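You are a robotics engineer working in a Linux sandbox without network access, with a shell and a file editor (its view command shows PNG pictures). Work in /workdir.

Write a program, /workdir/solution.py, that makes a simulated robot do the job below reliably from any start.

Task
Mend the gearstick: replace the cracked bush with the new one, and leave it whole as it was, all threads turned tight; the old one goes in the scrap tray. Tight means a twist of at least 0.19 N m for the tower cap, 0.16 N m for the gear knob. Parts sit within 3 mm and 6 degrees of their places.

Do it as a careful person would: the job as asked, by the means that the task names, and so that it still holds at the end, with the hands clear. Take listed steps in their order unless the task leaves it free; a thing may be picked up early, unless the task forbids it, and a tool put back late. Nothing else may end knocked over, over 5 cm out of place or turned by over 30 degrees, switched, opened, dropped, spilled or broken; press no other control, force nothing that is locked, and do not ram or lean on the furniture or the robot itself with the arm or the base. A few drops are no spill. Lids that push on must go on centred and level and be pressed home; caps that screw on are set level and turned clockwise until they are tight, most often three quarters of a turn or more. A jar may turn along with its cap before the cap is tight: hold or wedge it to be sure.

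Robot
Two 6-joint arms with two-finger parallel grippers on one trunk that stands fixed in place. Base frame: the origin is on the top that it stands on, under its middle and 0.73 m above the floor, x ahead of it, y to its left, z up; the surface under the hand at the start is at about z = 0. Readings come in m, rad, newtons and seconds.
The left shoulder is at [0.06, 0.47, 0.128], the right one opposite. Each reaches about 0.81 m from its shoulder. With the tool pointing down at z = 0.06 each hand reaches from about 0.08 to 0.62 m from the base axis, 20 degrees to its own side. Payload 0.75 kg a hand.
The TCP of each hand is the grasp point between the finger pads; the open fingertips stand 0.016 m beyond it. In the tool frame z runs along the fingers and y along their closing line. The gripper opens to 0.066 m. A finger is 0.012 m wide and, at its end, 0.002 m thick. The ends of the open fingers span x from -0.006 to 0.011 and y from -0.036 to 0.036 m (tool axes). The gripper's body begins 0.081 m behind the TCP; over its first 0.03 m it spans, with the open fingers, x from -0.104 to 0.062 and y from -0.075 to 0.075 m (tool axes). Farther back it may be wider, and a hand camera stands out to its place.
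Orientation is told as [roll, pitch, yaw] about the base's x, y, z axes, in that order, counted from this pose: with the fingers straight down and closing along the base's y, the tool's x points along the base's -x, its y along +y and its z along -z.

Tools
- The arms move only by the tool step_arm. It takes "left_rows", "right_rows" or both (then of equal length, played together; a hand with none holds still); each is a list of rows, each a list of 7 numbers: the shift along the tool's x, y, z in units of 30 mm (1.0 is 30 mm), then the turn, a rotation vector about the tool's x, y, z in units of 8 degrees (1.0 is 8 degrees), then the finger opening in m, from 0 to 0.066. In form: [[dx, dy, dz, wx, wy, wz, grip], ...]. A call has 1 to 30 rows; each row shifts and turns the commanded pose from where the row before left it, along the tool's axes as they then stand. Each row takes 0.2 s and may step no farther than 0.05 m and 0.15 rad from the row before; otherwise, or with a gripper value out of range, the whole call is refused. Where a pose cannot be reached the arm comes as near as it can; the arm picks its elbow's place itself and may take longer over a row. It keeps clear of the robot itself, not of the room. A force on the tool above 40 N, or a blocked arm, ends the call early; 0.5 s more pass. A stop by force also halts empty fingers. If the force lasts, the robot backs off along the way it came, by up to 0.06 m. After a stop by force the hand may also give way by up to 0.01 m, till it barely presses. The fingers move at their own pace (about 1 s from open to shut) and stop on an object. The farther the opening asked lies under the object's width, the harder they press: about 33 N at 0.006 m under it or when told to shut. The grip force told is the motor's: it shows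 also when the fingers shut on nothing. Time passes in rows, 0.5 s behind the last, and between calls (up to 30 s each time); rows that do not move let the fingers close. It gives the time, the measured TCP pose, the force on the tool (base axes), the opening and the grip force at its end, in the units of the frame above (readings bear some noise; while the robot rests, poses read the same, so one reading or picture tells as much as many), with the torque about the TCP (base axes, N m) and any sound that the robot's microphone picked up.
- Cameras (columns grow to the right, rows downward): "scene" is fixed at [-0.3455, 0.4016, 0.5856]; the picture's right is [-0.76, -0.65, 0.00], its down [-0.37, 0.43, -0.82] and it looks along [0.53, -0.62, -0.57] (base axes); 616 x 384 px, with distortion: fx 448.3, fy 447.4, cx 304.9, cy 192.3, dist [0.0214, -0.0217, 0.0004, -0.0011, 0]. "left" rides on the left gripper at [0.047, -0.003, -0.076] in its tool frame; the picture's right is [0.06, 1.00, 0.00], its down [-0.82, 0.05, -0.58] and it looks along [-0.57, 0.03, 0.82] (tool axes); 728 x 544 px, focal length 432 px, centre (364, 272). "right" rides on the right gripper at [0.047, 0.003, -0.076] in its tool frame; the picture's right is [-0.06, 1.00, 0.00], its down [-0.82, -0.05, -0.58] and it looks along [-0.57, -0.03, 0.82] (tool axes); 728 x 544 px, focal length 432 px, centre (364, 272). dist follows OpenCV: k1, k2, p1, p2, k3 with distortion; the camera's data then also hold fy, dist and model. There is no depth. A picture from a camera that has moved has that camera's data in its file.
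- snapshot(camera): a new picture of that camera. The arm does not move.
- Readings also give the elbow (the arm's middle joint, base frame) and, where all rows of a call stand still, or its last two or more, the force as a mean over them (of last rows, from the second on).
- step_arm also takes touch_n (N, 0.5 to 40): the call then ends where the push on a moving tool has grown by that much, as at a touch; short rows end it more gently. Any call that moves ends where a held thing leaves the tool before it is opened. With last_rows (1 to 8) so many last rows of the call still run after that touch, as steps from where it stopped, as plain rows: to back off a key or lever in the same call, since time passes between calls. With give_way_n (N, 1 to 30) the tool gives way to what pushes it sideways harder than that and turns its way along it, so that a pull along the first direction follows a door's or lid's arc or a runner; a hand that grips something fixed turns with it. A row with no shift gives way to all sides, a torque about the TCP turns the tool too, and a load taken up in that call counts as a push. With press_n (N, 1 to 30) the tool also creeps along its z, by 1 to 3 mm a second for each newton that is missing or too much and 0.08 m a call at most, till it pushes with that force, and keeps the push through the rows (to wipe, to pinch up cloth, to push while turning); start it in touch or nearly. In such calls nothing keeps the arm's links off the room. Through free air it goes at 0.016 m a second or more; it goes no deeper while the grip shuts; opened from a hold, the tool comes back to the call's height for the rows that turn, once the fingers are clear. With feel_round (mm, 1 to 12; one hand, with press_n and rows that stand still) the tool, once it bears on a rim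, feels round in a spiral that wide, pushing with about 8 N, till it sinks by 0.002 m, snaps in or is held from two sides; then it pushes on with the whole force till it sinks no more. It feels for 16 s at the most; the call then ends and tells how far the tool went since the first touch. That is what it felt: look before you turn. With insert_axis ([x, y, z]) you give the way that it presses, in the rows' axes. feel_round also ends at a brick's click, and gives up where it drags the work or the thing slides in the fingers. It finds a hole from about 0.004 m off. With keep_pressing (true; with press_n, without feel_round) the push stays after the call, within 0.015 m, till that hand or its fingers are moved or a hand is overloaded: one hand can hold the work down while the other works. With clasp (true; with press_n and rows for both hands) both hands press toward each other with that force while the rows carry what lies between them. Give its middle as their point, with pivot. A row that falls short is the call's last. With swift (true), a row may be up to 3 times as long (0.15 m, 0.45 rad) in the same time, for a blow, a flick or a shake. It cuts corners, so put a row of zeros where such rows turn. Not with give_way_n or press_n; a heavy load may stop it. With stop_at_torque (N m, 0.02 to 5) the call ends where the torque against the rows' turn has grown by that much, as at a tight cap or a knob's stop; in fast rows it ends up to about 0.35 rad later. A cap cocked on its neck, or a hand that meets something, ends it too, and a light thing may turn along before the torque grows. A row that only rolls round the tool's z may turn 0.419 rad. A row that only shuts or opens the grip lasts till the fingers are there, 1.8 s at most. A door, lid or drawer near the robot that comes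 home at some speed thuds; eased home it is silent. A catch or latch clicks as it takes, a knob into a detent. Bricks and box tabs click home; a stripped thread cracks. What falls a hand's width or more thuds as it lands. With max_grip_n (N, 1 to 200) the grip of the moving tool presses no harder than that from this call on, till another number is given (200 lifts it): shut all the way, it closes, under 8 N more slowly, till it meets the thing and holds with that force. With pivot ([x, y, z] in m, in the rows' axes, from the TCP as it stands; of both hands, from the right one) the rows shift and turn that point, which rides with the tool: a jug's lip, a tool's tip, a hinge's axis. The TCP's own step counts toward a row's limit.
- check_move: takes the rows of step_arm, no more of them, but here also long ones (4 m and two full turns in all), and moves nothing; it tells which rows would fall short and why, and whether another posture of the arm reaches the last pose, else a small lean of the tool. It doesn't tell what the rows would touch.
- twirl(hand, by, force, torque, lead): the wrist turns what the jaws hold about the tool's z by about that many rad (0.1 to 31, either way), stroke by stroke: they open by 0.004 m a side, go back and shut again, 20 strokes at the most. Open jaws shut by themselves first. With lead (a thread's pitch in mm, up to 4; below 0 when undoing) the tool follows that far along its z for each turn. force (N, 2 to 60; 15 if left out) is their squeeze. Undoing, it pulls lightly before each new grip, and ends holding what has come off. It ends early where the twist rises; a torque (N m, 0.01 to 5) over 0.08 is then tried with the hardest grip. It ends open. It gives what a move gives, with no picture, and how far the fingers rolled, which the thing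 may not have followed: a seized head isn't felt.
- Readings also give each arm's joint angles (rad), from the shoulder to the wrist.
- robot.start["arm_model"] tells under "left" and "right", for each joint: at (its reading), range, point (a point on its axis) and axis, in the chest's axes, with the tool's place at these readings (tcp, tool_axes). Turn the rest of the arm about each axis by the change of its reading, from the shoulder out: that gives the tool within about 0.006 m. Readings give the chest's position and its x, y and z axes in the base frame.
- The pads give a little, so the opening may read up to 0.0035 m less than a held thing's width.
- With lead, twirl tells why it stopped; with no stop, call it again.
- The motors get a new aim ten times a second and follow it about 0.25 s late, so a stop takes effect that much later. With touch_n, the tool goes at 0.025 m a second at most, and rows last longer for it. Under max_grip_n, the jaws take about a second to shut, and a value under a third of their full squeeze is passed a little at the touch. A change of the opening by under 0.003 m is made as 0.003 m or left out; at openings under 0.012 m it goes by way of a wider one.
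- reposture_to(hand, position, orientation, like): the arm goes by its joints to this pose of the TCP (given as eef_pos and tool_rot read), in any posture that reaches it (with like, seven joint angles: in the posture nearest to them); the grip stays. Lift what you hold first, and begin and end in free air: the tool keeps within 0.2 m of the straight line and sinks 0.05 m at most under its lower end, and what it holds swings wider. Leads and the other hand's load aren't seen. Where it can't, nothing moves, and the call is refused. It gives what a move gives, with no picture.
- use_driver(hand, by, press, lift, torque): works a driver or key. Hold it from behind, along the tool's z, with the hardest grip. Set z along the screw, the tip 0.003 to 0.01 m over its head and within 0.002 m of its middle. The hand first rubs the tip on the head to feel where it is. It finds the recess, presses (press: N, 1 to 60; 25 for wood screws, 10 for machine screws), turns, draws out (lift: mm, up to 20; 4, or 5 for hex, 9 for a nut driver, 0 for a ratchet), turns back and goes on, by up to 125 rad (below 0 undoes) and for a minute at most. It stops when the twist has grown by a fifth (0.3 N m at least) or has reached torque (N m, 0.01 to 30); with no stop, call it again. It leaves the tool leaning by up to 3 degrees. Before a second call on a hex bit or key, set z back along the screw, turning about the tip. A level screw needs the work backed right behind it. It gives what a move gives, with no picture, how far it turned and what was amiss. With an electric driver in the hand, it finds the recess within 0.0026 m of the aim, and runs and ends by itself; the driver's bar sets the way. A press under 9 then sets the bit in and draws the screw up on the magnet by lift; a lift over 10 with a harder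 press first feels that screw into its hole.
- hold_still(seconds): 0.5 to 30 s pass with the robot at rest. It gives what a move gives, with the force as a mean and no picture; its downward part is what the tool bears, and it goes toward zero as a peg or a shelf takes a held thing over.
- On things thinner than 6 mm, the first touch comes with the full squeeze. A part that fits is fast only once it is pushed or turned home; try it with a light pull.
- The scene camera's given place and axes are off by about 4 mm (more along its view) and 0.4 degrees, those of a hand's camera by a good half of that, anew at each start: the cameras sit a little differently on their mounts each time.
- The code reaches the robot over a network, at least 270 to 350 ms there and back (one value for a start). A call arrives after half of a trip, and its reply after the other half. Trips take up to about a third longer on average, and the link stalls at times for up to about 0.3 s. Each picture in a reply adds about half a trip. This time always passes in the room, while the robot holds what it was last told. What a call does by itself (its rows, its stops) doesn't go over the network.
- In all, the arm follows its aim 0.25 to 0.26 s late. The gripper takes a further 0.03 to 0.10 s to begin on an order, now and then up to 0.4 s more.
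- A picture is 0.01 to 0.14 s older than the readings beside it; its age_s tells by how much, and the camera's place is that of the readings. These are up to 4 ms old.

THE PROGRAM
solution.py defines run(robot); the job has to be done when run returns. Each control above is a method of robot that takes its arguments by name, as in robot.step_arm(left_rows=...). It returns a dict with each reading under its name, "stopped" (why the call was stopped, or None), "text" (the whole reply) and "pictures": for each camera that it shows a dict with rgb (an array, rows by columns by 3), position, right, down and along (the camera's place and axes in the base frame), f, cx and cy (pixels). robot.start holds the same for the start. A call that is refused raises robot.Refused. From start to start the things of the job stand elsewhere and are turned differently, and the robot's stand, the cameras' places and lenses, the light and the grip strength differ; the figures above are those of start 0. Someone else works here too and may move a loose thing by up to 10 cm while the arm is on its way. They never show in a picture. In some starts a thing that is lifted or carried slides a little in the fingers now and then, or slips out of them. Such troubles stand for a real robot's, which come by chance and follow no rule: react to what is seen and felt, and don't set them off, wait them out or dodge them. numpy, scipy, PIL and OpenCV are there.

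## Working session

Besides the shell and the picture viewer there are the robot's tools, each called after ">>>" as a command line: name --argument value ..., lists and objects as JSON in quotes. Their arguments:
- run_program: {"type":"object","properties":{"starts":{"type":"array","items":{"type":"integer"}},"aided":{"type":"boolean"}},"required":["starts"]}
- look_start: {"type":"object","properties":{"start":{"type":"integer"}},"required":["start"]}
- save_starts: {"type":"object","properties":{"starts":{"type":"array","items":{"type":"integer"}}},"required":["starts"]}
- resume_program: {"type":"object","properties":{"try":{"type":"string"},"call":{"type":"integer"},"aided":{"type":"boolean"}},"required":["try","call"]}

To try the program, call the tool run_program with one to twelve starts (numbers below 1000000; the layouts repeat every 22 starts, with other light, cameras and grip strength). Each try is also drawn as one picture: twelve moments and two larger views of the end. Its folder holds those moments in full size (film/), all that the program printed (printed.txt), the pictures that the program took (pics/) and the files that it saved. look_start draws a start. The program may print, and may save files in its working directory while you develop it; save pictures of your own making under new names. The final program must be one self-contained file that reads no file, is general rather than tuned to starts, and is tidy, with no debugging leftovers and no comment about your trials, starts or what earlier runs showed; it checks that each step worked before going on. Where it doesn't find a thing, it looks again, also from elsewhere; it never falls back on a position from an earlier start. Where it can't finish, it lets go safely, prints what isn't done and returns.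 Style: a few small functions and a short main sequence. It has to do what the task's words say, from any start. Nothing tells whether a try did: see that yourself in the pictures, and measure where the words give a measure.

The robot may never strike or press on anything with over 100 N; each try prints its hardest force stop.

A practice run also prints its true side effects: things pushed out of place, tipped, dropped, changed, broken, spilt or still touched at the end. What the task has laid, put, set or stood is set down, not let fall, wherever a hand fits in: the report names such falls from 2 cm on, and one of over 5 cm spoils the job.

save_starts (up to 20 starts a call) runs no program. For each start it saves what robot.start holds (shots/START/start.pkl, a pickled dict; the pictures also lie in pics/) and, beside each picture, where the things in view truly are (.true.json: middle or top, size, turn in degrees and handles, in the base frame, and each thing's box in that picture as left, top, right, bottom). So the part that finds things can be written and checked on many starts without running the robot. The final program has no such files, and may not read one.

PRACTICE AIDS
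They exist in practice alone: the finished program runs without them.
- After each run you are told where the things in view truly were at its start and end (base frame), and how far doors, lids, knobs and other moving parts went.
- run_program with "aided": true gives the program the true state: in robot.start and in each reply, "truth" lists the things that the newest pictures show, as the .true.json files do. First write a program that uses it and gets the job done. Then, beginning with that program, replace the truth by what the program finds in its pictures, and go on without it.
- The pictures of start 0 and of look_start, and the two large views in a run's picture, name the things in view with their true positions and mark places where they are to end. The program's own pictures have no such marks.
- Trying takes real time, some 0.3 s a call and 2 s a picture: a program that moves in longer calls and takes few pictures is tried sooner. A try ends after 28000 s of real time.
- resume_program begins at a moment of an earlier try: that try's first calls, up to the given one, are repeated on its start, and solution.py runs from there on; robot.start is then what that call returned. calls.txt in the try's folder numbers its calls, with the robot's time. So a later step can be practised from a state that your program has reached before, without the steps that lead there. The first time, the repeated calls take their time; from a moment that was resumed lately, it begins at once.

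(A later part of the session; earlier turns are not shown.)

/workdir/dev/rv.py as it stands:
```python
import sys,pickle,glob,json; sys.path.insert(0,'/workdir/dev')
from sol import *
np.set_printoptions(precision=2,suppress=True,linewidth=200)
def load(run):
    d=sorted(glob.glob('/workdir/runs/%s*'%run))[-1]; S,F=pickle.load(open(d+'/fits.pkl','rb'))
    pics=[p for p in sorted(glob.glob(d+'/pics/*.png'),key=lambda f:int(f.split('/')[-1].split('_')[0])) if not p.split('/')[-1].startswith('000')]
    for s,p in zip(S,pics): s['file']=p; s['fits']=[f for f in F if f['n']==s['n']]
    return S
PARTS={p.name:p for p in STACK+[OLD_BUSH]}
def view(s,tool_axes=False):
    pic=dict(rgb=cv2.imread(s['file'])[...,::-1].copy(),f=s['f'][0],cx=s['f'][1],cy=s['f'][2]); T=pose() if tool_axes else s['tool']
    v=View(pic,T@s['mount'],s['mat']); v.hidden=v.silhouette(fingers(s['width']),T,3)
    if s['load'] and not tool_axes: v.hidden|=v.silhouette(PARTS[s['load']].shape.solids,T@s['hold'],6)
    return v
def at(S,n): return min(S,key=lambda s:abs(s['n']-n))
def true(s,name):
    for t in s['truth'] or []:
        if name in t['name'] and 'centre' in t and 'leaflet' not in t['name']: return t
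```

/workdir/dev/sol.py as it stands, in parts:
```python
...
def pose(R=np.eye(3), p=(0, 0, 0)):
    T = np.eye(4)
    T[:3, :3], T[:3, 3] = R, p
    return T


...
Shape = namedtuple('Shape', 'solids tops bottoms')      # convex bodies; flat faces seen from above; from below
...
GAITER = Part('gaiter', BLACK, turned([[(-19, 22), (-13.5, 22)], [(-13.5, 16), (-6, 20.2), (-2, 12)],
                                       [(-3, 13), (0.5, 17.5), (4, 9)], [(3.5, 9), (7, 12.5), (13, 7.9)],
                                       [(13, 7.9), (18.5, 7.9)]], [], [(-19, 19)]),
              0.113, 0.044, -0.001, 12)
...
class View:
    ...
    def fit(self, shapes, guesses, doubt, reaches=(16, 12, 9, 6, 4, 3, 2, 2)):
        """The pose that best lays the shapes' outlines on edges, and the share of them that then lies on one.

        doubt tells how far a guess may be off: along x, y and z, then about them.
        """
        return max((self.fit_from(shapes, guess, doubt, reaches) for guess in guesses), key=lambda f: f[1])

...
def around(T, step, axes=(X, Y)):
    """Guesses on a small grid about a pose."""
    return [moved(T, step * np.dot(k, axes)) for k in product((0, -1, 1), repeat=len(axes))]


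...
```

```bash
cd /workdir; dev/L | cut -c1-230 > /tmp/l.txt; grep -A1 -E "set_down" /tmp/l.txt | grep slide | head -5; sed -n '/put_on/,$p' /tmp/l.txt | head -120
```

```text
 113 198 slide False to 4 l p[291.2 42.5 25.9] w36.3 Fz3 Mz-0.13 q7 0.03 | 40.0/3 36.1/3 33.9/3 30.2/2 25.8/2 25.9/9 25.8/12
 153 255 slide False to -3 l p[240.4 108.3 16.5] w42.9 Fz2 Mz-0.07 q7 0.07 | 32.7/4 27.9/2 23.1/0 21.3/3 17.7/4 16.6/9
 223 370 slide False to 12 l p[55.8 140.1 31.5] w51.9 Fz1 Mz0.02 q7 0.80 | 48.7/3 44.0/3 40.9/2 37.7/3 34.5/3 32.6/11 31.6/14
 258 420 slide False to -3 l p[184.2 202.7 23.4] w17.4 Fz4 Mz-0.06 q7 0.10 | 31.2/4 28.1/3 25.3/9 23.3/14 23.2/23
 311 493 slide False to 6 r p[167.2 -279.6 17.4] w30.4 Fz2 Mz-0.16 q7 0.02 | 43.7/3 40.5/4 36.2/3 32.6/3 28.7/4 26.0/9 23.8/12 20.1/11 17.5/17 17.3/30
 367 570 put_on new bush
 372 579 locate sc0.81 g[180.2 -17.3] yaw-0.1 skew[-1.2 0.2 1.0] sag-2.1 TRUE [180,-15,31] t0
 372 579 is_plain 0.85
 372 579 height_on_lever new bush None sc0.60 c0.47 TRUE [116,209,19] t0
 375 584 find_part new bush [126.3 -288.2 21.4] ax[48.6 -39.7 9.7] TRUE [116,209,19] t0 ['[116.9 208.2]sc0.69 c0.85','[126.3 -288.2]sc0.75 c0.39']
 375 584 free_spot [236.0 236.0]
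 375 584 pick_up new bush right
 383 596 find_part new bush None TRUE [116,209,19] t0 
 383 596 MISHAP the new bush is no longer where it was seen
 383 596 let_go right
 387 603 put_on new bush
 392 611 locate sc0.82 g[180.3 -17.3] yaw-0.0 skew[-1.2 0.2 1.0] sag-2.0 TRUE [180,-15,31] t0
 392 611 is_plain 0.83
 392 611 height_on_lever new bush None sc0.60 c0.51 TRUE [116,209,19] t0
 395 616 find_part new bush [117.4 207.8 19.8] ax[-0.8 0.1 89.2] TRUE [116,209,19] t0 ['[117.4 207.8]sc0.70 c0.85','[129.1 -285.9]sc0.68 c0.38']
 395 616 free_spot [236.0 236.0]
 395 616 pick_up new bush left
 400 622 find_part new bush [116.3 207.6 19.7] ax[-0.4 0.3 89.5] TRUE [116,209,19] t0 ['[116.3 207.6]sc0.78 c0.84']
 403 625 fit_part [116.3 207.7 19.2] ax[-0.2 0.3 89.7] sc0.81 c0.81 TRUE [116,209,19] t0
 406 631 grasp l p[117.0 209.4 30.8] w30.6 Fz3 Mz0.03 q7 0.07
 408 632 check_hold [-1.9 0.0 12.3] tilt-1.5 sc0.91 c0.73 l p[116.9 210.2 71.6] w30.6 Fz-5 Mz0.07 q7 0.07 TRUE [117,211,60] t0
 408 632 lower_onto_lever new bush left
 413 640 check_hold [-1.8 0.0 12.3] tilt-1.6 sc0.92 c0.83 l p[180.8 -16.4 203.7] w30.6 Fz4 Mz0.13 q7 -0.02 TRUE [181,-16,193] t2
 414 640 locate sc0.85 g[180.2 -17.0] yaw-0.0 skew[-1.2 0.2 1.0] sag-2.0 TRUE [180,-15,31] t0
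 423 653 slide True to 159 l p[178.2 -15.1 159.4] w30.6 Fz2 Mz-0.13 q7 -0.01 | 188.8/5 185.5/5 177.2/4 172.0/4 167.9/1 163.5/2 159.4/2
 429 661 slide True to 84 l p[179.7 -14.5 86.9] w30.6 Fz3 Mz-0.07 q7 -0.00 | 148.8/2 138.2/4 124.1/4 112.7/4 98.7/1 86.9/3
 434 668 slide False to 64 l p[180.0 -14.9 78.4] w30.4 Fz6 Mz0.07 q7 -0.01 | 83.8/4 80.6/7 79.9/12 78.3/14
 440 677 locate sc0.78 g[180.7 -17.3] yaw-0.0 skew[-1.2 0.2 1.0] sag-1.9 TRUE [180,-15,31] t0
 440 677 is_plain 0.20
 440 677 height_on_lever new bush -1.8 sc0.72 c0.73 TRUE [180,-15,64] t0
 440 677 put_on spring
 441 677 locate sc0.78 g[180.7 -17.5] yaw-0.1 skew[-1.2 0.2 1.0] sag-1.7 TRUE [180,-15,31] t0
 441 677 height_on_lever spring None sc0.48 c0.00 
 444 683 find_part spring [184.3 202.8 13.1] ax[-1.3 -0.1 88.7] TRUE [183,205,17] t0 ['[184.3 202.8]sc0.89 c0.53']
 444 683 free_spot [232.0 244.0]
 444 683 pick_up spring left
 449 690 find_part spring [183.4 203.6 17.8] ax[-0.8 0.8 88.9] TRUE [183,205,17] t0 ['[183.4 203.6]sc0.83 c0.68']
 452 692 fit_part [183.6 203.3 17.7] ax[-0.5 1.3 88.6] sc0.85 c0.72 TRUE [183,205,17] t0
 455 698 grasp l p[183.1 203.4 27.2] w17.4 Fz1 Mz-0.08 q7 0.10
 457 700 check_hold [0.1 0.1 10.0] tilt3.1 sc0.83 c0.65 l p[182.6 205.2 66.9] w17.4 Fz-5 Mz0.11 q7 0.10 TRUE [182,207,57] t0
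 457 700 lower_onto_lever spring left
 462 708 check_hold [0.1 0.0 10.2] tilt2.9 sc0.80 c0.77 l p[181.1 -18.4 197.8] w17.4 Fz6 Mz0.11 q7 -0.01 TRUE [181,-16,188] t3
 463 708 locate sc0.76 g[180.1 -17.1] yaw0.0 skew[-1.2 0.2 1.0] sag-2.2 TRUE [180,-15,31] t0
 470 718 slide True to 159 l p[179.6 -18.5 158.6] w17.4 Fz3 Mz-0.01 q7 -0.01 | 181.7/5 177.4/5 175.0/2 170.3/1 163.8/4 158.6/3
 474 723 slide True to 100 l p[179.3 -17.7 104.6] w17.4 Fz4 Mz0.11 q7 -0.00 | 144.4/3 133.5/3 118.8/5 104.6/4
 481 732 slide False to 80 l p[180.2 -17.7 87.5] w17.4 Fz3 Mz0.05 q7 -0.00 | 99.8/3 97.2/4 93.5/3 89.6/8 87.6/8 87.4/12
 486 739 locate sc0.80 g[180.8 -17.4] yaw-0.0 skew[-1.2 0.2 1.0] sag-2.1 TRUE [180,-15,31] t0
 486 739 height_on_lever spring -1.9 sc0.92 c0.42 TRUE [180,-15,82] t0
 486 739 put_on tower cap
 487 739 locate sc0.79 g[180.9 -17.5] yaw0.0 skew[-1.2 0.2 1.0] sag-2.2 TRUE [180,-15,31] t0
 487 739 height_on_lever tower cap None sc0.26 c0.54 TRUE [56,143,23] t0
 490 745 find_part tower cap [58.5 141.3 25.9] ax[1.6 1.6 87.8] TRUE [56,143,23] t0 ['[58.5 141.3]sc0.76 c0.77']
 490 745 free_spot [152.0 192.0]
 490 745 pick_up tower cap left
 495 751 find_part tower cap [56.6 140.0 22.2] ax[-2.9 3.2 85.7] TRUE [56,143,23] t0 ['[56.6 140.0]sc0.71 c0.91','[186.6 -27.2]sc0.49 c0.81']
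 498 754 fit_part [55.9 139.8 23.8] ax[-2.1 0.4 87.8] sc0.67 c0.86 TRUE [56,143,23] t0
 501 759 grasp l p[55.9 140.3 32.4] w51.9 Fz4 Mz-0.03 q7 0.81
 503 760 check_hold [0.4 0.0 10.1] tilt0.1 sc0.68 c0.73 l p[55.6 141.9 70.4] w51.9 Fz-7 Mz0.07 q7 0.80 TRUE [55,144,60] t0
 503 760 lower_onto_lever tower cap left
 508 771 check_hold [0.3 0.0 10.2] tilt0.2 sc0.72 c0.84 l p[181.8 -18.4 212.9] w51.9 Fz5 Mz-0.12 q7 2.84 TRUE [182,-17,203] t1
 509 771 locate sc0.73 g[178.2 -16.2] yaw0.8 skew[-1.2 0.2 1.0] sag-1.8 TRUE [180,-15,31] t0
 523 790 slide True to 145 l p[177.4 -15.9 152.4] w51.9 Fz2 Mz0.06 q7 2.84 | 197.1/-0 193.6/4 187.1/3 182.0/5 179.1/4 176.0/3 170.8/3 166.8/3 163.3/3 160.1/2 155.1/3 152.4/2
 527 795 slide True to 102 l p[177.9 -16.1 103.9] w51.9 Fz3 Mz-0.08 q7 2.84 | 141.1/4 128.6/3 116.4/3 103.9/3
 533 803 slide False to 82 l p[179.7 -17.0 87.4] w51.9 Fz15 Mz-0.04 q7 2.85 | 100.3/2 96.4/3 93.2/7 92.9/10 89.8/14 87.4/15
 533 803 start_thread tower cap left
 537 810 slide False to 93 l p[179.7 -16.6 82.1] w51.7 Fz4 Mz-0.04 q7 -2.85 | 81.5/-7 82.1/-10
 537 810 tighten tower cap left
 545 823 go miss [-0.3 1.6 -1.5]
 546 825 grasp l p[179.7 -17.2 93.5] w51.7 Fz3 Mz-0.05 q7 2.85
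 562 843 !! None ['left hand out of reach,approached as far as the arm can: row 1 (row 1: joint 6 at its end (1 is at the shoulder); short by 0.002 m and 0.087 rad)']
 562 843 twists 0.16 0.11 0.16 0.14 0.14 0.12 0.18 0.19 0.16 0.17 0.19 0.14 0.14 0.11 0.18 l p[180.1 -17.0 91.4] w51.5 Fz4 Mz0.18 q7 -3.05
 567 853 grasp l p[179.9 -15.8 91.0] w51.7 Fz0 Mz0.10 q7 2.84
 583 871 !! None ['left hand out of reach,approached as far as the arm can: row 1 (row 1: joint 6 at its end (1 is at the shoulder); short by 0.001 m and 0.105 rad)']
 583 871 twists 0.15 0.13 0.17 0.12 0.13 0.13 0.16 0.14 0.16 0.14 0.20 0.19 0.21 0.16 0.17 l p[179.7 -16.0 89.1] w51.7 Fz1 Mz0.17 q7 -3.05
 587 879 grasp l p[179.9 -15.4 87.9] w51.7 Fz-1 Mz0.05 q7 2.86
 593 886 twists 0.15 0.13 0.33 0.45 0.53 l p[181.0 -16.3 87.7] w51.7 Fz-0 Mz0.53 q7 1.48
 600 896 locate sc0.74 g[180.4 -17.7] yaw-0.5 skew[-1.2 0.2 1.0] sag-0.6 TRUE [180,-15,31] t0
 600 896 height_on_lever tower cap 0.1 sc0.63 c0.73 TRUE [180,-15,77] t0
 600 896 put_on gaiter
 601 896 locate sc0.74 g[180.4 -17.8] yaw-0.4 skew[-1.2 0.2 1.0] sag-0.8 TRUE [180,-15,31] t0
 601 896 height_on_lever gaiter None sc0.17 c0.05 TRUE [240,110,19] t0
 604 902 find_part gaiter [240.5 110.4 24.5] ax[-4.0 5.1 83.6] TRUE [240,110,19] t0 ['[240.5 110.4]sc0.93 c0.82']
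 604 902 free_spot [52.0 144.0]
 604 902 pick_up gaiter left
 611 911 find_part gaiter [241.0 107.6 21.2] ax[-0.1 0.4 89.6] TRUE [240,110,19] t0 ['[241.0 107.6]sc0.88 c0.95']
 614 913 fit_part [241.0 107.7 20.8] ax[0.3 -1.1 88.8] sc0.88 c0.95 TRUE [240,110,19] t0
 617 920 grasp l p[239.8 108.3 19.3] w35.4 Fz4 Mz-0.05 q7 0.07
 619 922 MISHAP the gaiter cannot be made out in the fingers
 619 922 let_go left
 637 946 slide True to 220 l p[240.2 109.0 217.2] w32.8 Fz-6 Mz-0.08 q7 0.05 | 65.8/-6 74.8/-6 84.5/-6 94.5/-5 103.7/-6 112.9/-6 123.2/-6 131.7/-6 141.6/-6 151.5/-6 161.0/-6 169.9/-6 178.5/-6 188.4/-5 200.2/-6 207.7/-6 217.2/-6
 637 946 set_down left
 650 964 slide False to -2 l p[52.7 143.9 15.4] w32.8 Fz4 Mz-0.05 q7 -0.23 | 34.8/3 31.0/3 26.8/3 23.0/3 19.8/5 19.1/11 16.1/14 15.4/20
 653 969 put_on gaiter
 657 974 locate sc0.75 c0.74 g[180.4 -17.4] yaw-0.5 skew[-1.2 0.2 1.0] sag-0.8 TRUE [180,-15,31] t0
 657 974 height_on_lever gaiter None sc0.18 c0.07 TRUE [53,146,19] t0
 660 979 find_part gaiter [54.9 145.9 23.4] ax[1.4 3.3 86.4] TRUE [53,146,19] t0 ['[54.9 145.9]sc0.93 c0.86']
 660 979 free_spot [232.0 104.0]
 660 979 pick_up gaiter left
 665 986 find_part gaiter None TRUE [-4,192,19] t0 
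 665 986 MISHAP the gaiter is no longer where it was seen
 665 986 put_on gaiter
 669 992 locate sc0.74 g[180.3 -17.0] yaw-0.4 skew[-1.2 0.2 1.0] sag-1.2 TRUE [180,-15,31] t0
 669 992 height_on_lever gaiter None sc0.16 c0.07 TRUE [-4,192,19] t0
 672 997 find_part gaiter None TRUE [-4,192,19] t0 
 675 1004 find_part gaiter [-3.3 186.9 25.3] ax[4.3 -4.5 83.8] TRUE [-4,192,19] t0 ['[-3.3 186.9]sc0.88 c0.80']
 675 1004 free_spot [144.0 204.0]
 675 1004 pick_up gaiter left
 682 1014 find_part gaiter [-4.1 188.7 20.5] ax[0.0 -1.3 88.7] TRUE [-4,192,19] t0 ['[-4.1 188.7]sc0.89 c0.95']
 685 1017 fit_part [-4.4 189.0 20.7] ax[-0.1 -0.4 89.5] sc0.85 c0.96 TRUE [-4,192,19] t0
 688 1024 grasp l p[-4.5 190.2 19.0] w34.3 Fz3 Mz-0.08 q7 -0.01
 690 1025 MISHAP the gaiter cannot be made out in the fingers
 690 1025 let_go left
 708 1050 slide True to 220 l p[-4.6 190.1 217.2] w32.8 Fz-6 Mz0.10 q7 -0.03 | 67.2/-7 76.3/-6 85.3/-6 94.5/-6 104.6/-5 113.6/-6 122.8/-6 131.9/-6 142.0/-5 151.0/-6 160.4/-6 169.8/-5 179.0/-6 188.7/-6 198.9/-6 207.8/-5 217.2/-6
 708 1050 set_down left
 718 1063 slide False to -1 l p[144.3 203.3 24.8] w32.8 Fz1 Mz-0.04 q7 -0.02 | 34.5/2 31.0/4 27.6/8 26.8/11 24.8/15
 721 1068 put_on gaiter
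 725 1073 locate sc0.75 c0.69 g[180.5 -17.1] yaw-0.4 skew[-1.2 0.2 1.0] sag-0.8 TRUE [180,-15,31] t0
 725 1073 height_on_lever gaiter None sc0.17 c0.06 TRUE [144,205,28] t0
 728 1078 find_part gaiter [145.6 202.1 27.8] ax[1.0 -4.1 85.8] TRUE [144,205,28] t0 ['[145.6 202.1]sc0.90 c0.85']
 728 1078 free_spot [232.0 104.0]
```

```bash
cd /workdir; sed -n '/scrap cracked/,/put_on/p' /tmp/l.txt | grep -E "find_part|MISHAP|slide|reddest" | cut -c1-200; dev/V 031 143 614 619 690 316 -z 230 -c 5 -s 0.8
```

```text
 268 434 reddest [182.9 -259.3 0.0] 22 TRUE [156,-307,18] t0
 270 437 reddest [176.4 -270.4 0.0] 34 TRUE [156,-307,18] t0
 272 439 reddest [170.5 -273.8 0.0] 39 TRUE [156,-307,18] t0
 294 470 slide True to 220 r p[176.7 -15.3 217.5] w30.6 Fz-5 Mz0.04 q7 0.06 | 87.3/-5 101.8/-5 115.7/-4 129.2/-5 143.8/-5 157.1/-6 170.7/-4 184.7/-4 202.0/-5 217.5/-5
 298 475 reddest [168.0 -276.0 0.0] 42 TRUE [156,-307,18] t0
 311 493 slide False to 6 r p[167.2 -279.6 17.4] w30.4 Fz2 Mz-0.16 q7 0.02 | 43.7/3 40.5/4 36.2/3 32.6/3 28.7/4 26.0/9 23.8/12 20.1/11 17.5/17 17.3/30
 316 499 find_part cracked bush [182.9 151.6 18.5] ax[-1.1 -5.7 -84.2] TRUE [175,-285,14] t0 ['[170.9 -281.8]sc0.76 c0.71','[182.9 151.6]sc0.82 c0.57']
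 316 499 MISHAP the cracked bush is not in the tray
 320 503 reddest [185.3 -263.6 0.0] 23 TRUE [160,-309,18] t0
 322 506 reddest [178.8 -272.0 0.0] 34 TRUE [160,-309,18] t0
 324 508 reddest [175.4 -276.3 0.0] 39 TRUE [160,-309,18] t0
 330 516 find_part cracked bush None TRUE [175,-285,14] t0 
 333 523 find_part cracked bush [168.9 -283.5 14.6] ax[0.1 1.3 88.7] TRUE [175,-285,14] t0 ['[168.9 -283.5]sc0.75 c0.69']
 339 534 find_part cracked bush [170.9 -281.6 10.8] ax[-0.4 0.2 89.6] TRUE [175,-285,14] t0 ['[170.9 -281.6]sc0.75 c0.73']
 349 547 reddest [170.8 -279.2 0.0] 42 TRUE [160,-309,18] t0
 362 564 slide False to 6 r p[167.6 -283.2 17.3] w30.4 Fz1 Mz0.14 q7 0.02 | 41.5/4 37.8/4 33.3/5 29.3/2 27.5/12 23.6/13 20.1/12 17.9/13(-1,-2) 17.5/28(-1,-2)
 367 570 find_part cracked bush [171.1 -285.1 9.8] ax[-0.4 0.1 89.6] TRUE [176,-288,14] t0 ['[171.1 -285.1]sc0.81 c0.72','[189.0 160.4]sc0.70 c0.59']
```

View /workdir/pics/m.png

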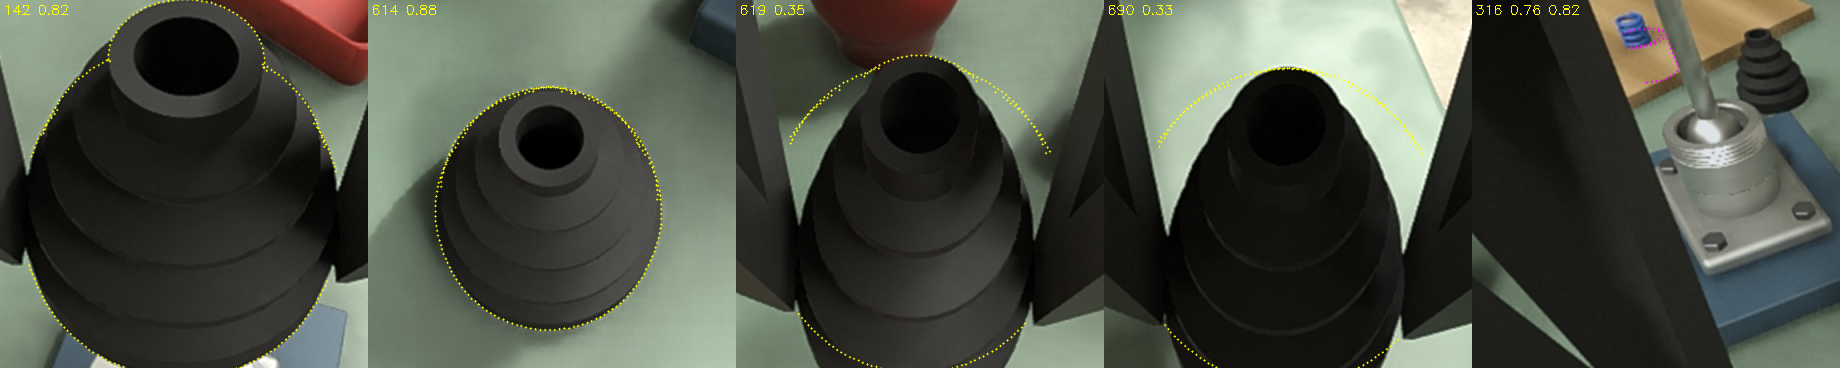

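```bash
cd /workdir; grep -H -E "jaws|grip" runs/01[3-9]*/log.txt runs/02[0-5]*/log.txt | grep -E "w (3[0-9]|4[0-9])\.[0-9]" | sed -E 's/ r \[.*\] w/ w/' | cut -c1-150 | grep -vE "w 3[06]\.[0-9] (2|3)" | head -30; grep -n "gaiter\|0\.113\|0\.112" dev/ex*.py | head
```

```text
runs/015_start8/log.txt:jaws t 382.4 p [130.2 -11.8 106.1] w 40.6 0.1 q7 -0.14  
runs/015_start8/log.txt:jaws t 418.7 p [220.4  79.4  18.4] w 40.0 0.1 q7 -0.39  
runs/016_start8/log.txt:jaws t 461.6 p [129.9 -15.3  82.0] w 30.6 12.4 q7 -0.14  
runs/016_start8/log.txt:jaws t 528.1 p [130.0 -13.3  87.7] w 45.4 0.1 q7 -0.14  
runs/017_start8/log.txt:jaws t 573.7 p [129.3 -13.7  95.1] w 40.0 0.1 q7 -0.14  
runs/021_start8/log.txt:jaws t 806.9 p [259.6 119.1  22.0] w 34.1 23.1 q7 -0.51  
runs/022_start8/log.txt:jaws t 846.3 p [127.9 -15.2 175.3] w 33.4 32.8 q7 2.84  
runs/022_start8/log.txt:jaws t 859.9 p [129.3 -14.4 170.7] w 32.9 33.1 q7 2.83  
runs/022_start8/log.txt:jaws t 874.4 p [129.0 -13.0 165.3] w 31.5 32.6 q7 2.84  
runs/023_start8/log.txt:jaws t 943.3 p [128.5 -15.4 172.9] w 35.1 32.9 q7 2.39  
runs/023_start8/log.txt:jaws t 984.6 p [132.5 -13.3 173.5] w 35.2 32.9 q7 1.29  
dev/ex1.py:49:    a.go(g+[0,0,0.112],Y); a.snap('at gaiter')
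dev/ex1.py:50:    a.jaws(0,15); a.snap('gaiter held')
```

```bash
cd /workdir; dev/L 020 | cut -c1-170 | tail -22; dev/L 021 | cut -c1-170 | head -12; dev/L 013 | cut -c1-170 | grep -A3 -i "gaiter" | head -14
```

```text
 truth#19 gearstick [129,-13,31]; cap [129,-13,77] y-148 t0
roll 0.05 t 728.1 p [129.9 -13.7 87.8] r [0.1 0.4 -93.1] F [-2.0 4.3 -0.4] M [-0.06,-0.39,0.38] w 51.5 32.9 q7 -0.20 
 truth#20 gearstick [129,-13,31]; cap [129,-13,77] y-151 t0
roll 0.05 t 729.8 p [129.9 -13.7 87.8] r [0.0 0.4 -96.2] F [-3.1 4.6 -2.6] M [-0.03,-0.45,0.42] w 51.5 32.8 q7 -0.25 
 truth#21 gearstick [129,-13,31]; cap [129,-13,77] y-154 t0
roll 0.05 t 731.4 p [129.9 -13.8 87.8] r [0.0 0.4 -98.7] F [-3.3 8.9 -1.6] M [-0.12,-0.46,0.47] w 51.5 32.6 q7 -0.29 
 truth#22 gearstick [129,-13,31]; cap [129,-13,77] y-156 t0
roll 0.05 t 733.1 p [129.8 -13.8 87.8] r [0.0 0.5 -101.5] F [-1.4 -2.6 -0.1] M [0.21,-0.25,0.52] w 51.5 33.3 q7 -0.34 
 truth#23 gearstick [129,-13,31]; cap [129,-13,77] y-159 t0
roll 0.05 t 734.8 p [129.8 -13.8 87.8] r [0.0 0.4 -104.3] F [-1.4 -0.3 -0.8] M [0.16,-0.14,0.49] w 51.5 32.7 q7 -0.39 
 truth#24 gearstick [129,-13,31]; cap [129,-13,77] y-162 t0
roll 0.05 t 736.5 p [129.6 -14.1 87.8] r [-0.1 0.3 -107.3] F [-2.2 3.4 -2.5] M [-0.19,-0.25,0.48] w 51.6 32.8 q7 -0.45 
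 truth#25 gearstick [129,-13,31]; cap [129,-13,77] y-162 t0
roll 0.05 t 738.1 p [129.7 -14.4 88.0] r [-0.1 0.2 -109.6] F [-0.5 -6.5 0.8] M [-0.12,-0.18,0.8] w 51.6 33.4 q7 -0.48 
 truth#26 gearstick [129,-13,31]; cap [129,-13,77] y-162 t0
roll 0.05 t 739.9 p [129.9 -13.0 88.0] r [-0.3 0.5 -112.5] F [-1.1 -4.2 0.1] M [-0.05,-0.14,0.81] w 51.7 33.4 q7 -0.54 
 truth#27 gearstick [129,-13,31] y-91 t0; cap [129,-13,77] y-162 t0
roll 0.05 t 741.6 p [130.5 -12.3 88.0] r [-0.5 0.6 -114.9] F [-2.5 5.3 0.6] M [-0.11,-0.11,0.85] w 51.7 32.9 q7 -0.58 
 truth#28 gearstick [129,-13,31] y-91 t0; cap [129,-13,77] y-162 t0
roll 0.05 t 743.4 p [131.5 -10.9 88.2] r [-0.7 0.9 -118.3] F [-1.6 2.0 -0.1] M [0.29,-0.03,0.68] w 51.3 33.1 q7 -0.64 
 truth#29 gearstick [129,-13,31] y-91 t0; cap [129,-13,77] y-162 t0
540 743.7 s snapshot
jaws t 746.7 p [132.6 -13.8 88.4] r [-0.1 0.3 -119.5] F [-0.5 -1.3 -4.1] M [0.08,0.12,0.12] w 66.0 0.1 q7 -0.66 
go n=0 e=[0.6 2.1 -2.9] t 748.7 p [129.4 -17.1 201.4] r [0.2 -0.7 -90.1] F [0.4 0.7 -5.1] M [-0.11,0.04,-0.14] w 66.0 0.1 q7 -0.14 
go n=0 e=[0.1 -1.1 -3.5] t 750.9 p [260.9 39.1 193.5] r [-0.2 -0.5 -89.6] F [-0.4 1.1 -2.2] M [-0.01,0.04,0.11] w 66.0 0.1 q7 -0.43 
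go n=0 e=[-0.8 1.3 -8.4] t 752.8 p [261.8 36.7 98.4] r [0.3 -1.0 -90.1] F [1.5 -1.2 3.2] M [0.1,0.13,0.07] w 66.0 0.1 q7 -0.44 
 truth#0 rod [129,-13,93]; 
go n=1 e=[0.4 1.7 4.4] t 756.2 p [261.6 34.3 63.1] r [0.0 0.4 -90.0] F [0.8 -4.9 -4.1] M [0.09,0.09,-0.06] w 66.0 0.0 q7 -0.43 
go n=2 e=[0.4 -0.9 1.3] t 759.0 p [261.6 36.9 18.2] r [-0.3 0.4 -90.0] F [-0.9 1.8 2.5] M [-0.13,-0.01,-0.06] w 66.0 0.0 q7 -0.44 
jaws t 761.6 p [262.7 37.8 17.3] r [-0.3 0.4 -89.6] F [-0.4 -0.9 4.8] M [0.04,0.16,0.01] w 27.9 21.8 q7 -0.43 
 truth#1 rod [129,-13,93]; gaiter [262,38,19] y-87 t0; 
go n=0 e=[-3.8 3.2 1.0] t 764.7 p [266.5 34.6 199.0] r [-0.1 0.3 -90.2] F [-1.7 1.0 -6.4] M [-0.14,-0.04,0.12] w 27.9 22.2 q7 -0.45 
go n=4 e=[-0.4 0.0 -0.6] t 770.8 p [130.4 -15.0 200.6] r [-0.1 0.0 -90.0] F [2.9 -14.5 2.6] M [-0.11,0.03,-0.07] w 27.9 21.9 q7 -0.15 
 truth#2 rod [129,-13,93]; gaiter [130,-14,203] y-88 t0; 
```

```bash
cd /workdir; dev/L 021 | cut -c1-150 | sed -n 13,24p; cat > dev/t13.py <<'E'
from rv import *
from dataclasses import replace
S=load('031')
for n in (619,690):
    s=at(S,n); v=view(s,True); k=(s['width']+0.001)/0.044
    for ex in (0,0.3,0.5,0.7,1):
        sh=Shape(*([b*(k**-ex,k,1) for b in g] for g in GAITER.shape)); H=pose(np.diag([-1.,1,-1]),(0,0,-0.001))
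        T,sc=v.fit([sh],around(H,0.004,(X,Z)),(0.003,0.0005,0.003,0.01,0.05,0.01)); print(n,k,ex,T[:3,3]*1e3,T[:3,2],sc)
E
cd dev; python3 t13.py
```

```text
go n=2 e=[0.1 0.1 0.4] t 774.0 p [129.3 -14.1 199.6] r [-0.1 0.1 -90.0] F [3.3 -16.7 4.4] M [0.07,0.11,-0.09] w 27.9 21.4 q7 -0.14 
 truth#3 rod [129,-13,93]; gaiter [128,-13,202] y-88 t0; 
go n=0 e=[0.5 0.1 -1.2] t 776.1 p [128.9 -14.1 181.2] r [0.2 -0.2 -89.6] F [3.0 -16.6 4.6] M [0.13,-0.01,-0.09] w 27.9 21.6 q7 -0.13 
 truth#4 rod [129,-13,93]; gaiter [128,-13,183] y-87 t0; 
go n=0 e=[1.0 -0.3 -0.7] t 778.4 p [128.4 -13.7 170.7] r [0.1 -0.2 -90.1] F [2.3 -15.7 2.6] M [0.15,-0.08,0.12] w 38.4 33.6 q7 -0.14 
 truth#5 rod [129,-13,93]; gaiter [127,-11,173] y-88 t0; 
go n=0 e=[1.0 0.4 -2.2] t 780.5 p [128.4 -14.4 162.2] r [0.0 -0.4 -90.2] F [-1.7 -1.5 4.8] M [0.14,-0.09,0.12] w 42.8 28.3 q7 -0.14 
 truth#6 rod [129,-13,93]; gaiter [128,-13,164] y-88 t1; 
go n=0 e=[0.5 -1.1 -0.4] t 782.6 p [128.9 -12.9 150.4] r [0.0 0.5 -90.1] F [-1.1 -1.4 3.1] M [0.13,-0.07,-0.09] w 42.8 28.3 q7 -0.14 
 truth#7 rod [129,-13,93]; gaiter [128,-12,153] y-88 t0; 
go n=0 e=[-1.9 0.7 -0.8] t 784.6 p [131.3 -14.7 140.8] r [0.0 -0.2 -89.8] F [0.1 -2.8 3.5] M [0.15,-0.07,0.03] w 42.8 28.5 q7 -0.14 
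 truth#8 rod [129,-13,93] y-89 t0; gaiter [130,-14,143] y-87 t0; 
619 0.7681818181818183 0 [-0.64  0.09 -0.63] [ 0.02 -0.   -1.  ] 0.8310923
619 0.7681818181818183 0.3 [-1.72 -0.07  0.54] [ 0.06 -0.01 -1.  ] 0.6280235
619 0.7681818181818183 0.5 [-1.66 -0.08  0.76] [ 0.08 -0.01 -1.  ] 0.6071483
619 0.7681818181818183 0.7 [-2.4  -0.08  1.96] [ 0.08 -0.01 -1.  ] 0.559417
619 0.7681818181818183 1 [-3.28 -0.01  3.76] [ 0.08 -0.   -1.  ] 0.45191142
690 0.7681818181818183 0 [-0.43  0.21 -1.07] [ 0.02  0.   -1.  ] 0.8371852
690 0.7681818181818183 0.3 [-1.86  0.08  0.47] [ 0.06  0.   -1.  ] 0.6994611
690 0.7681818181818183 0.5 [-2.45  0.04  1.23] [ 0.09  0.   -1.  ] 0.6023151
690 0.7681818181818183 0.7 [-2.51  0.16  1.86] [ 0.08  0.   -1.  ] 0.5624843
690 0.7681818181818183 1 [ 1.59  0.03 -1.01] [ 0.04 -0.   -1.  ] 0.47874737
```

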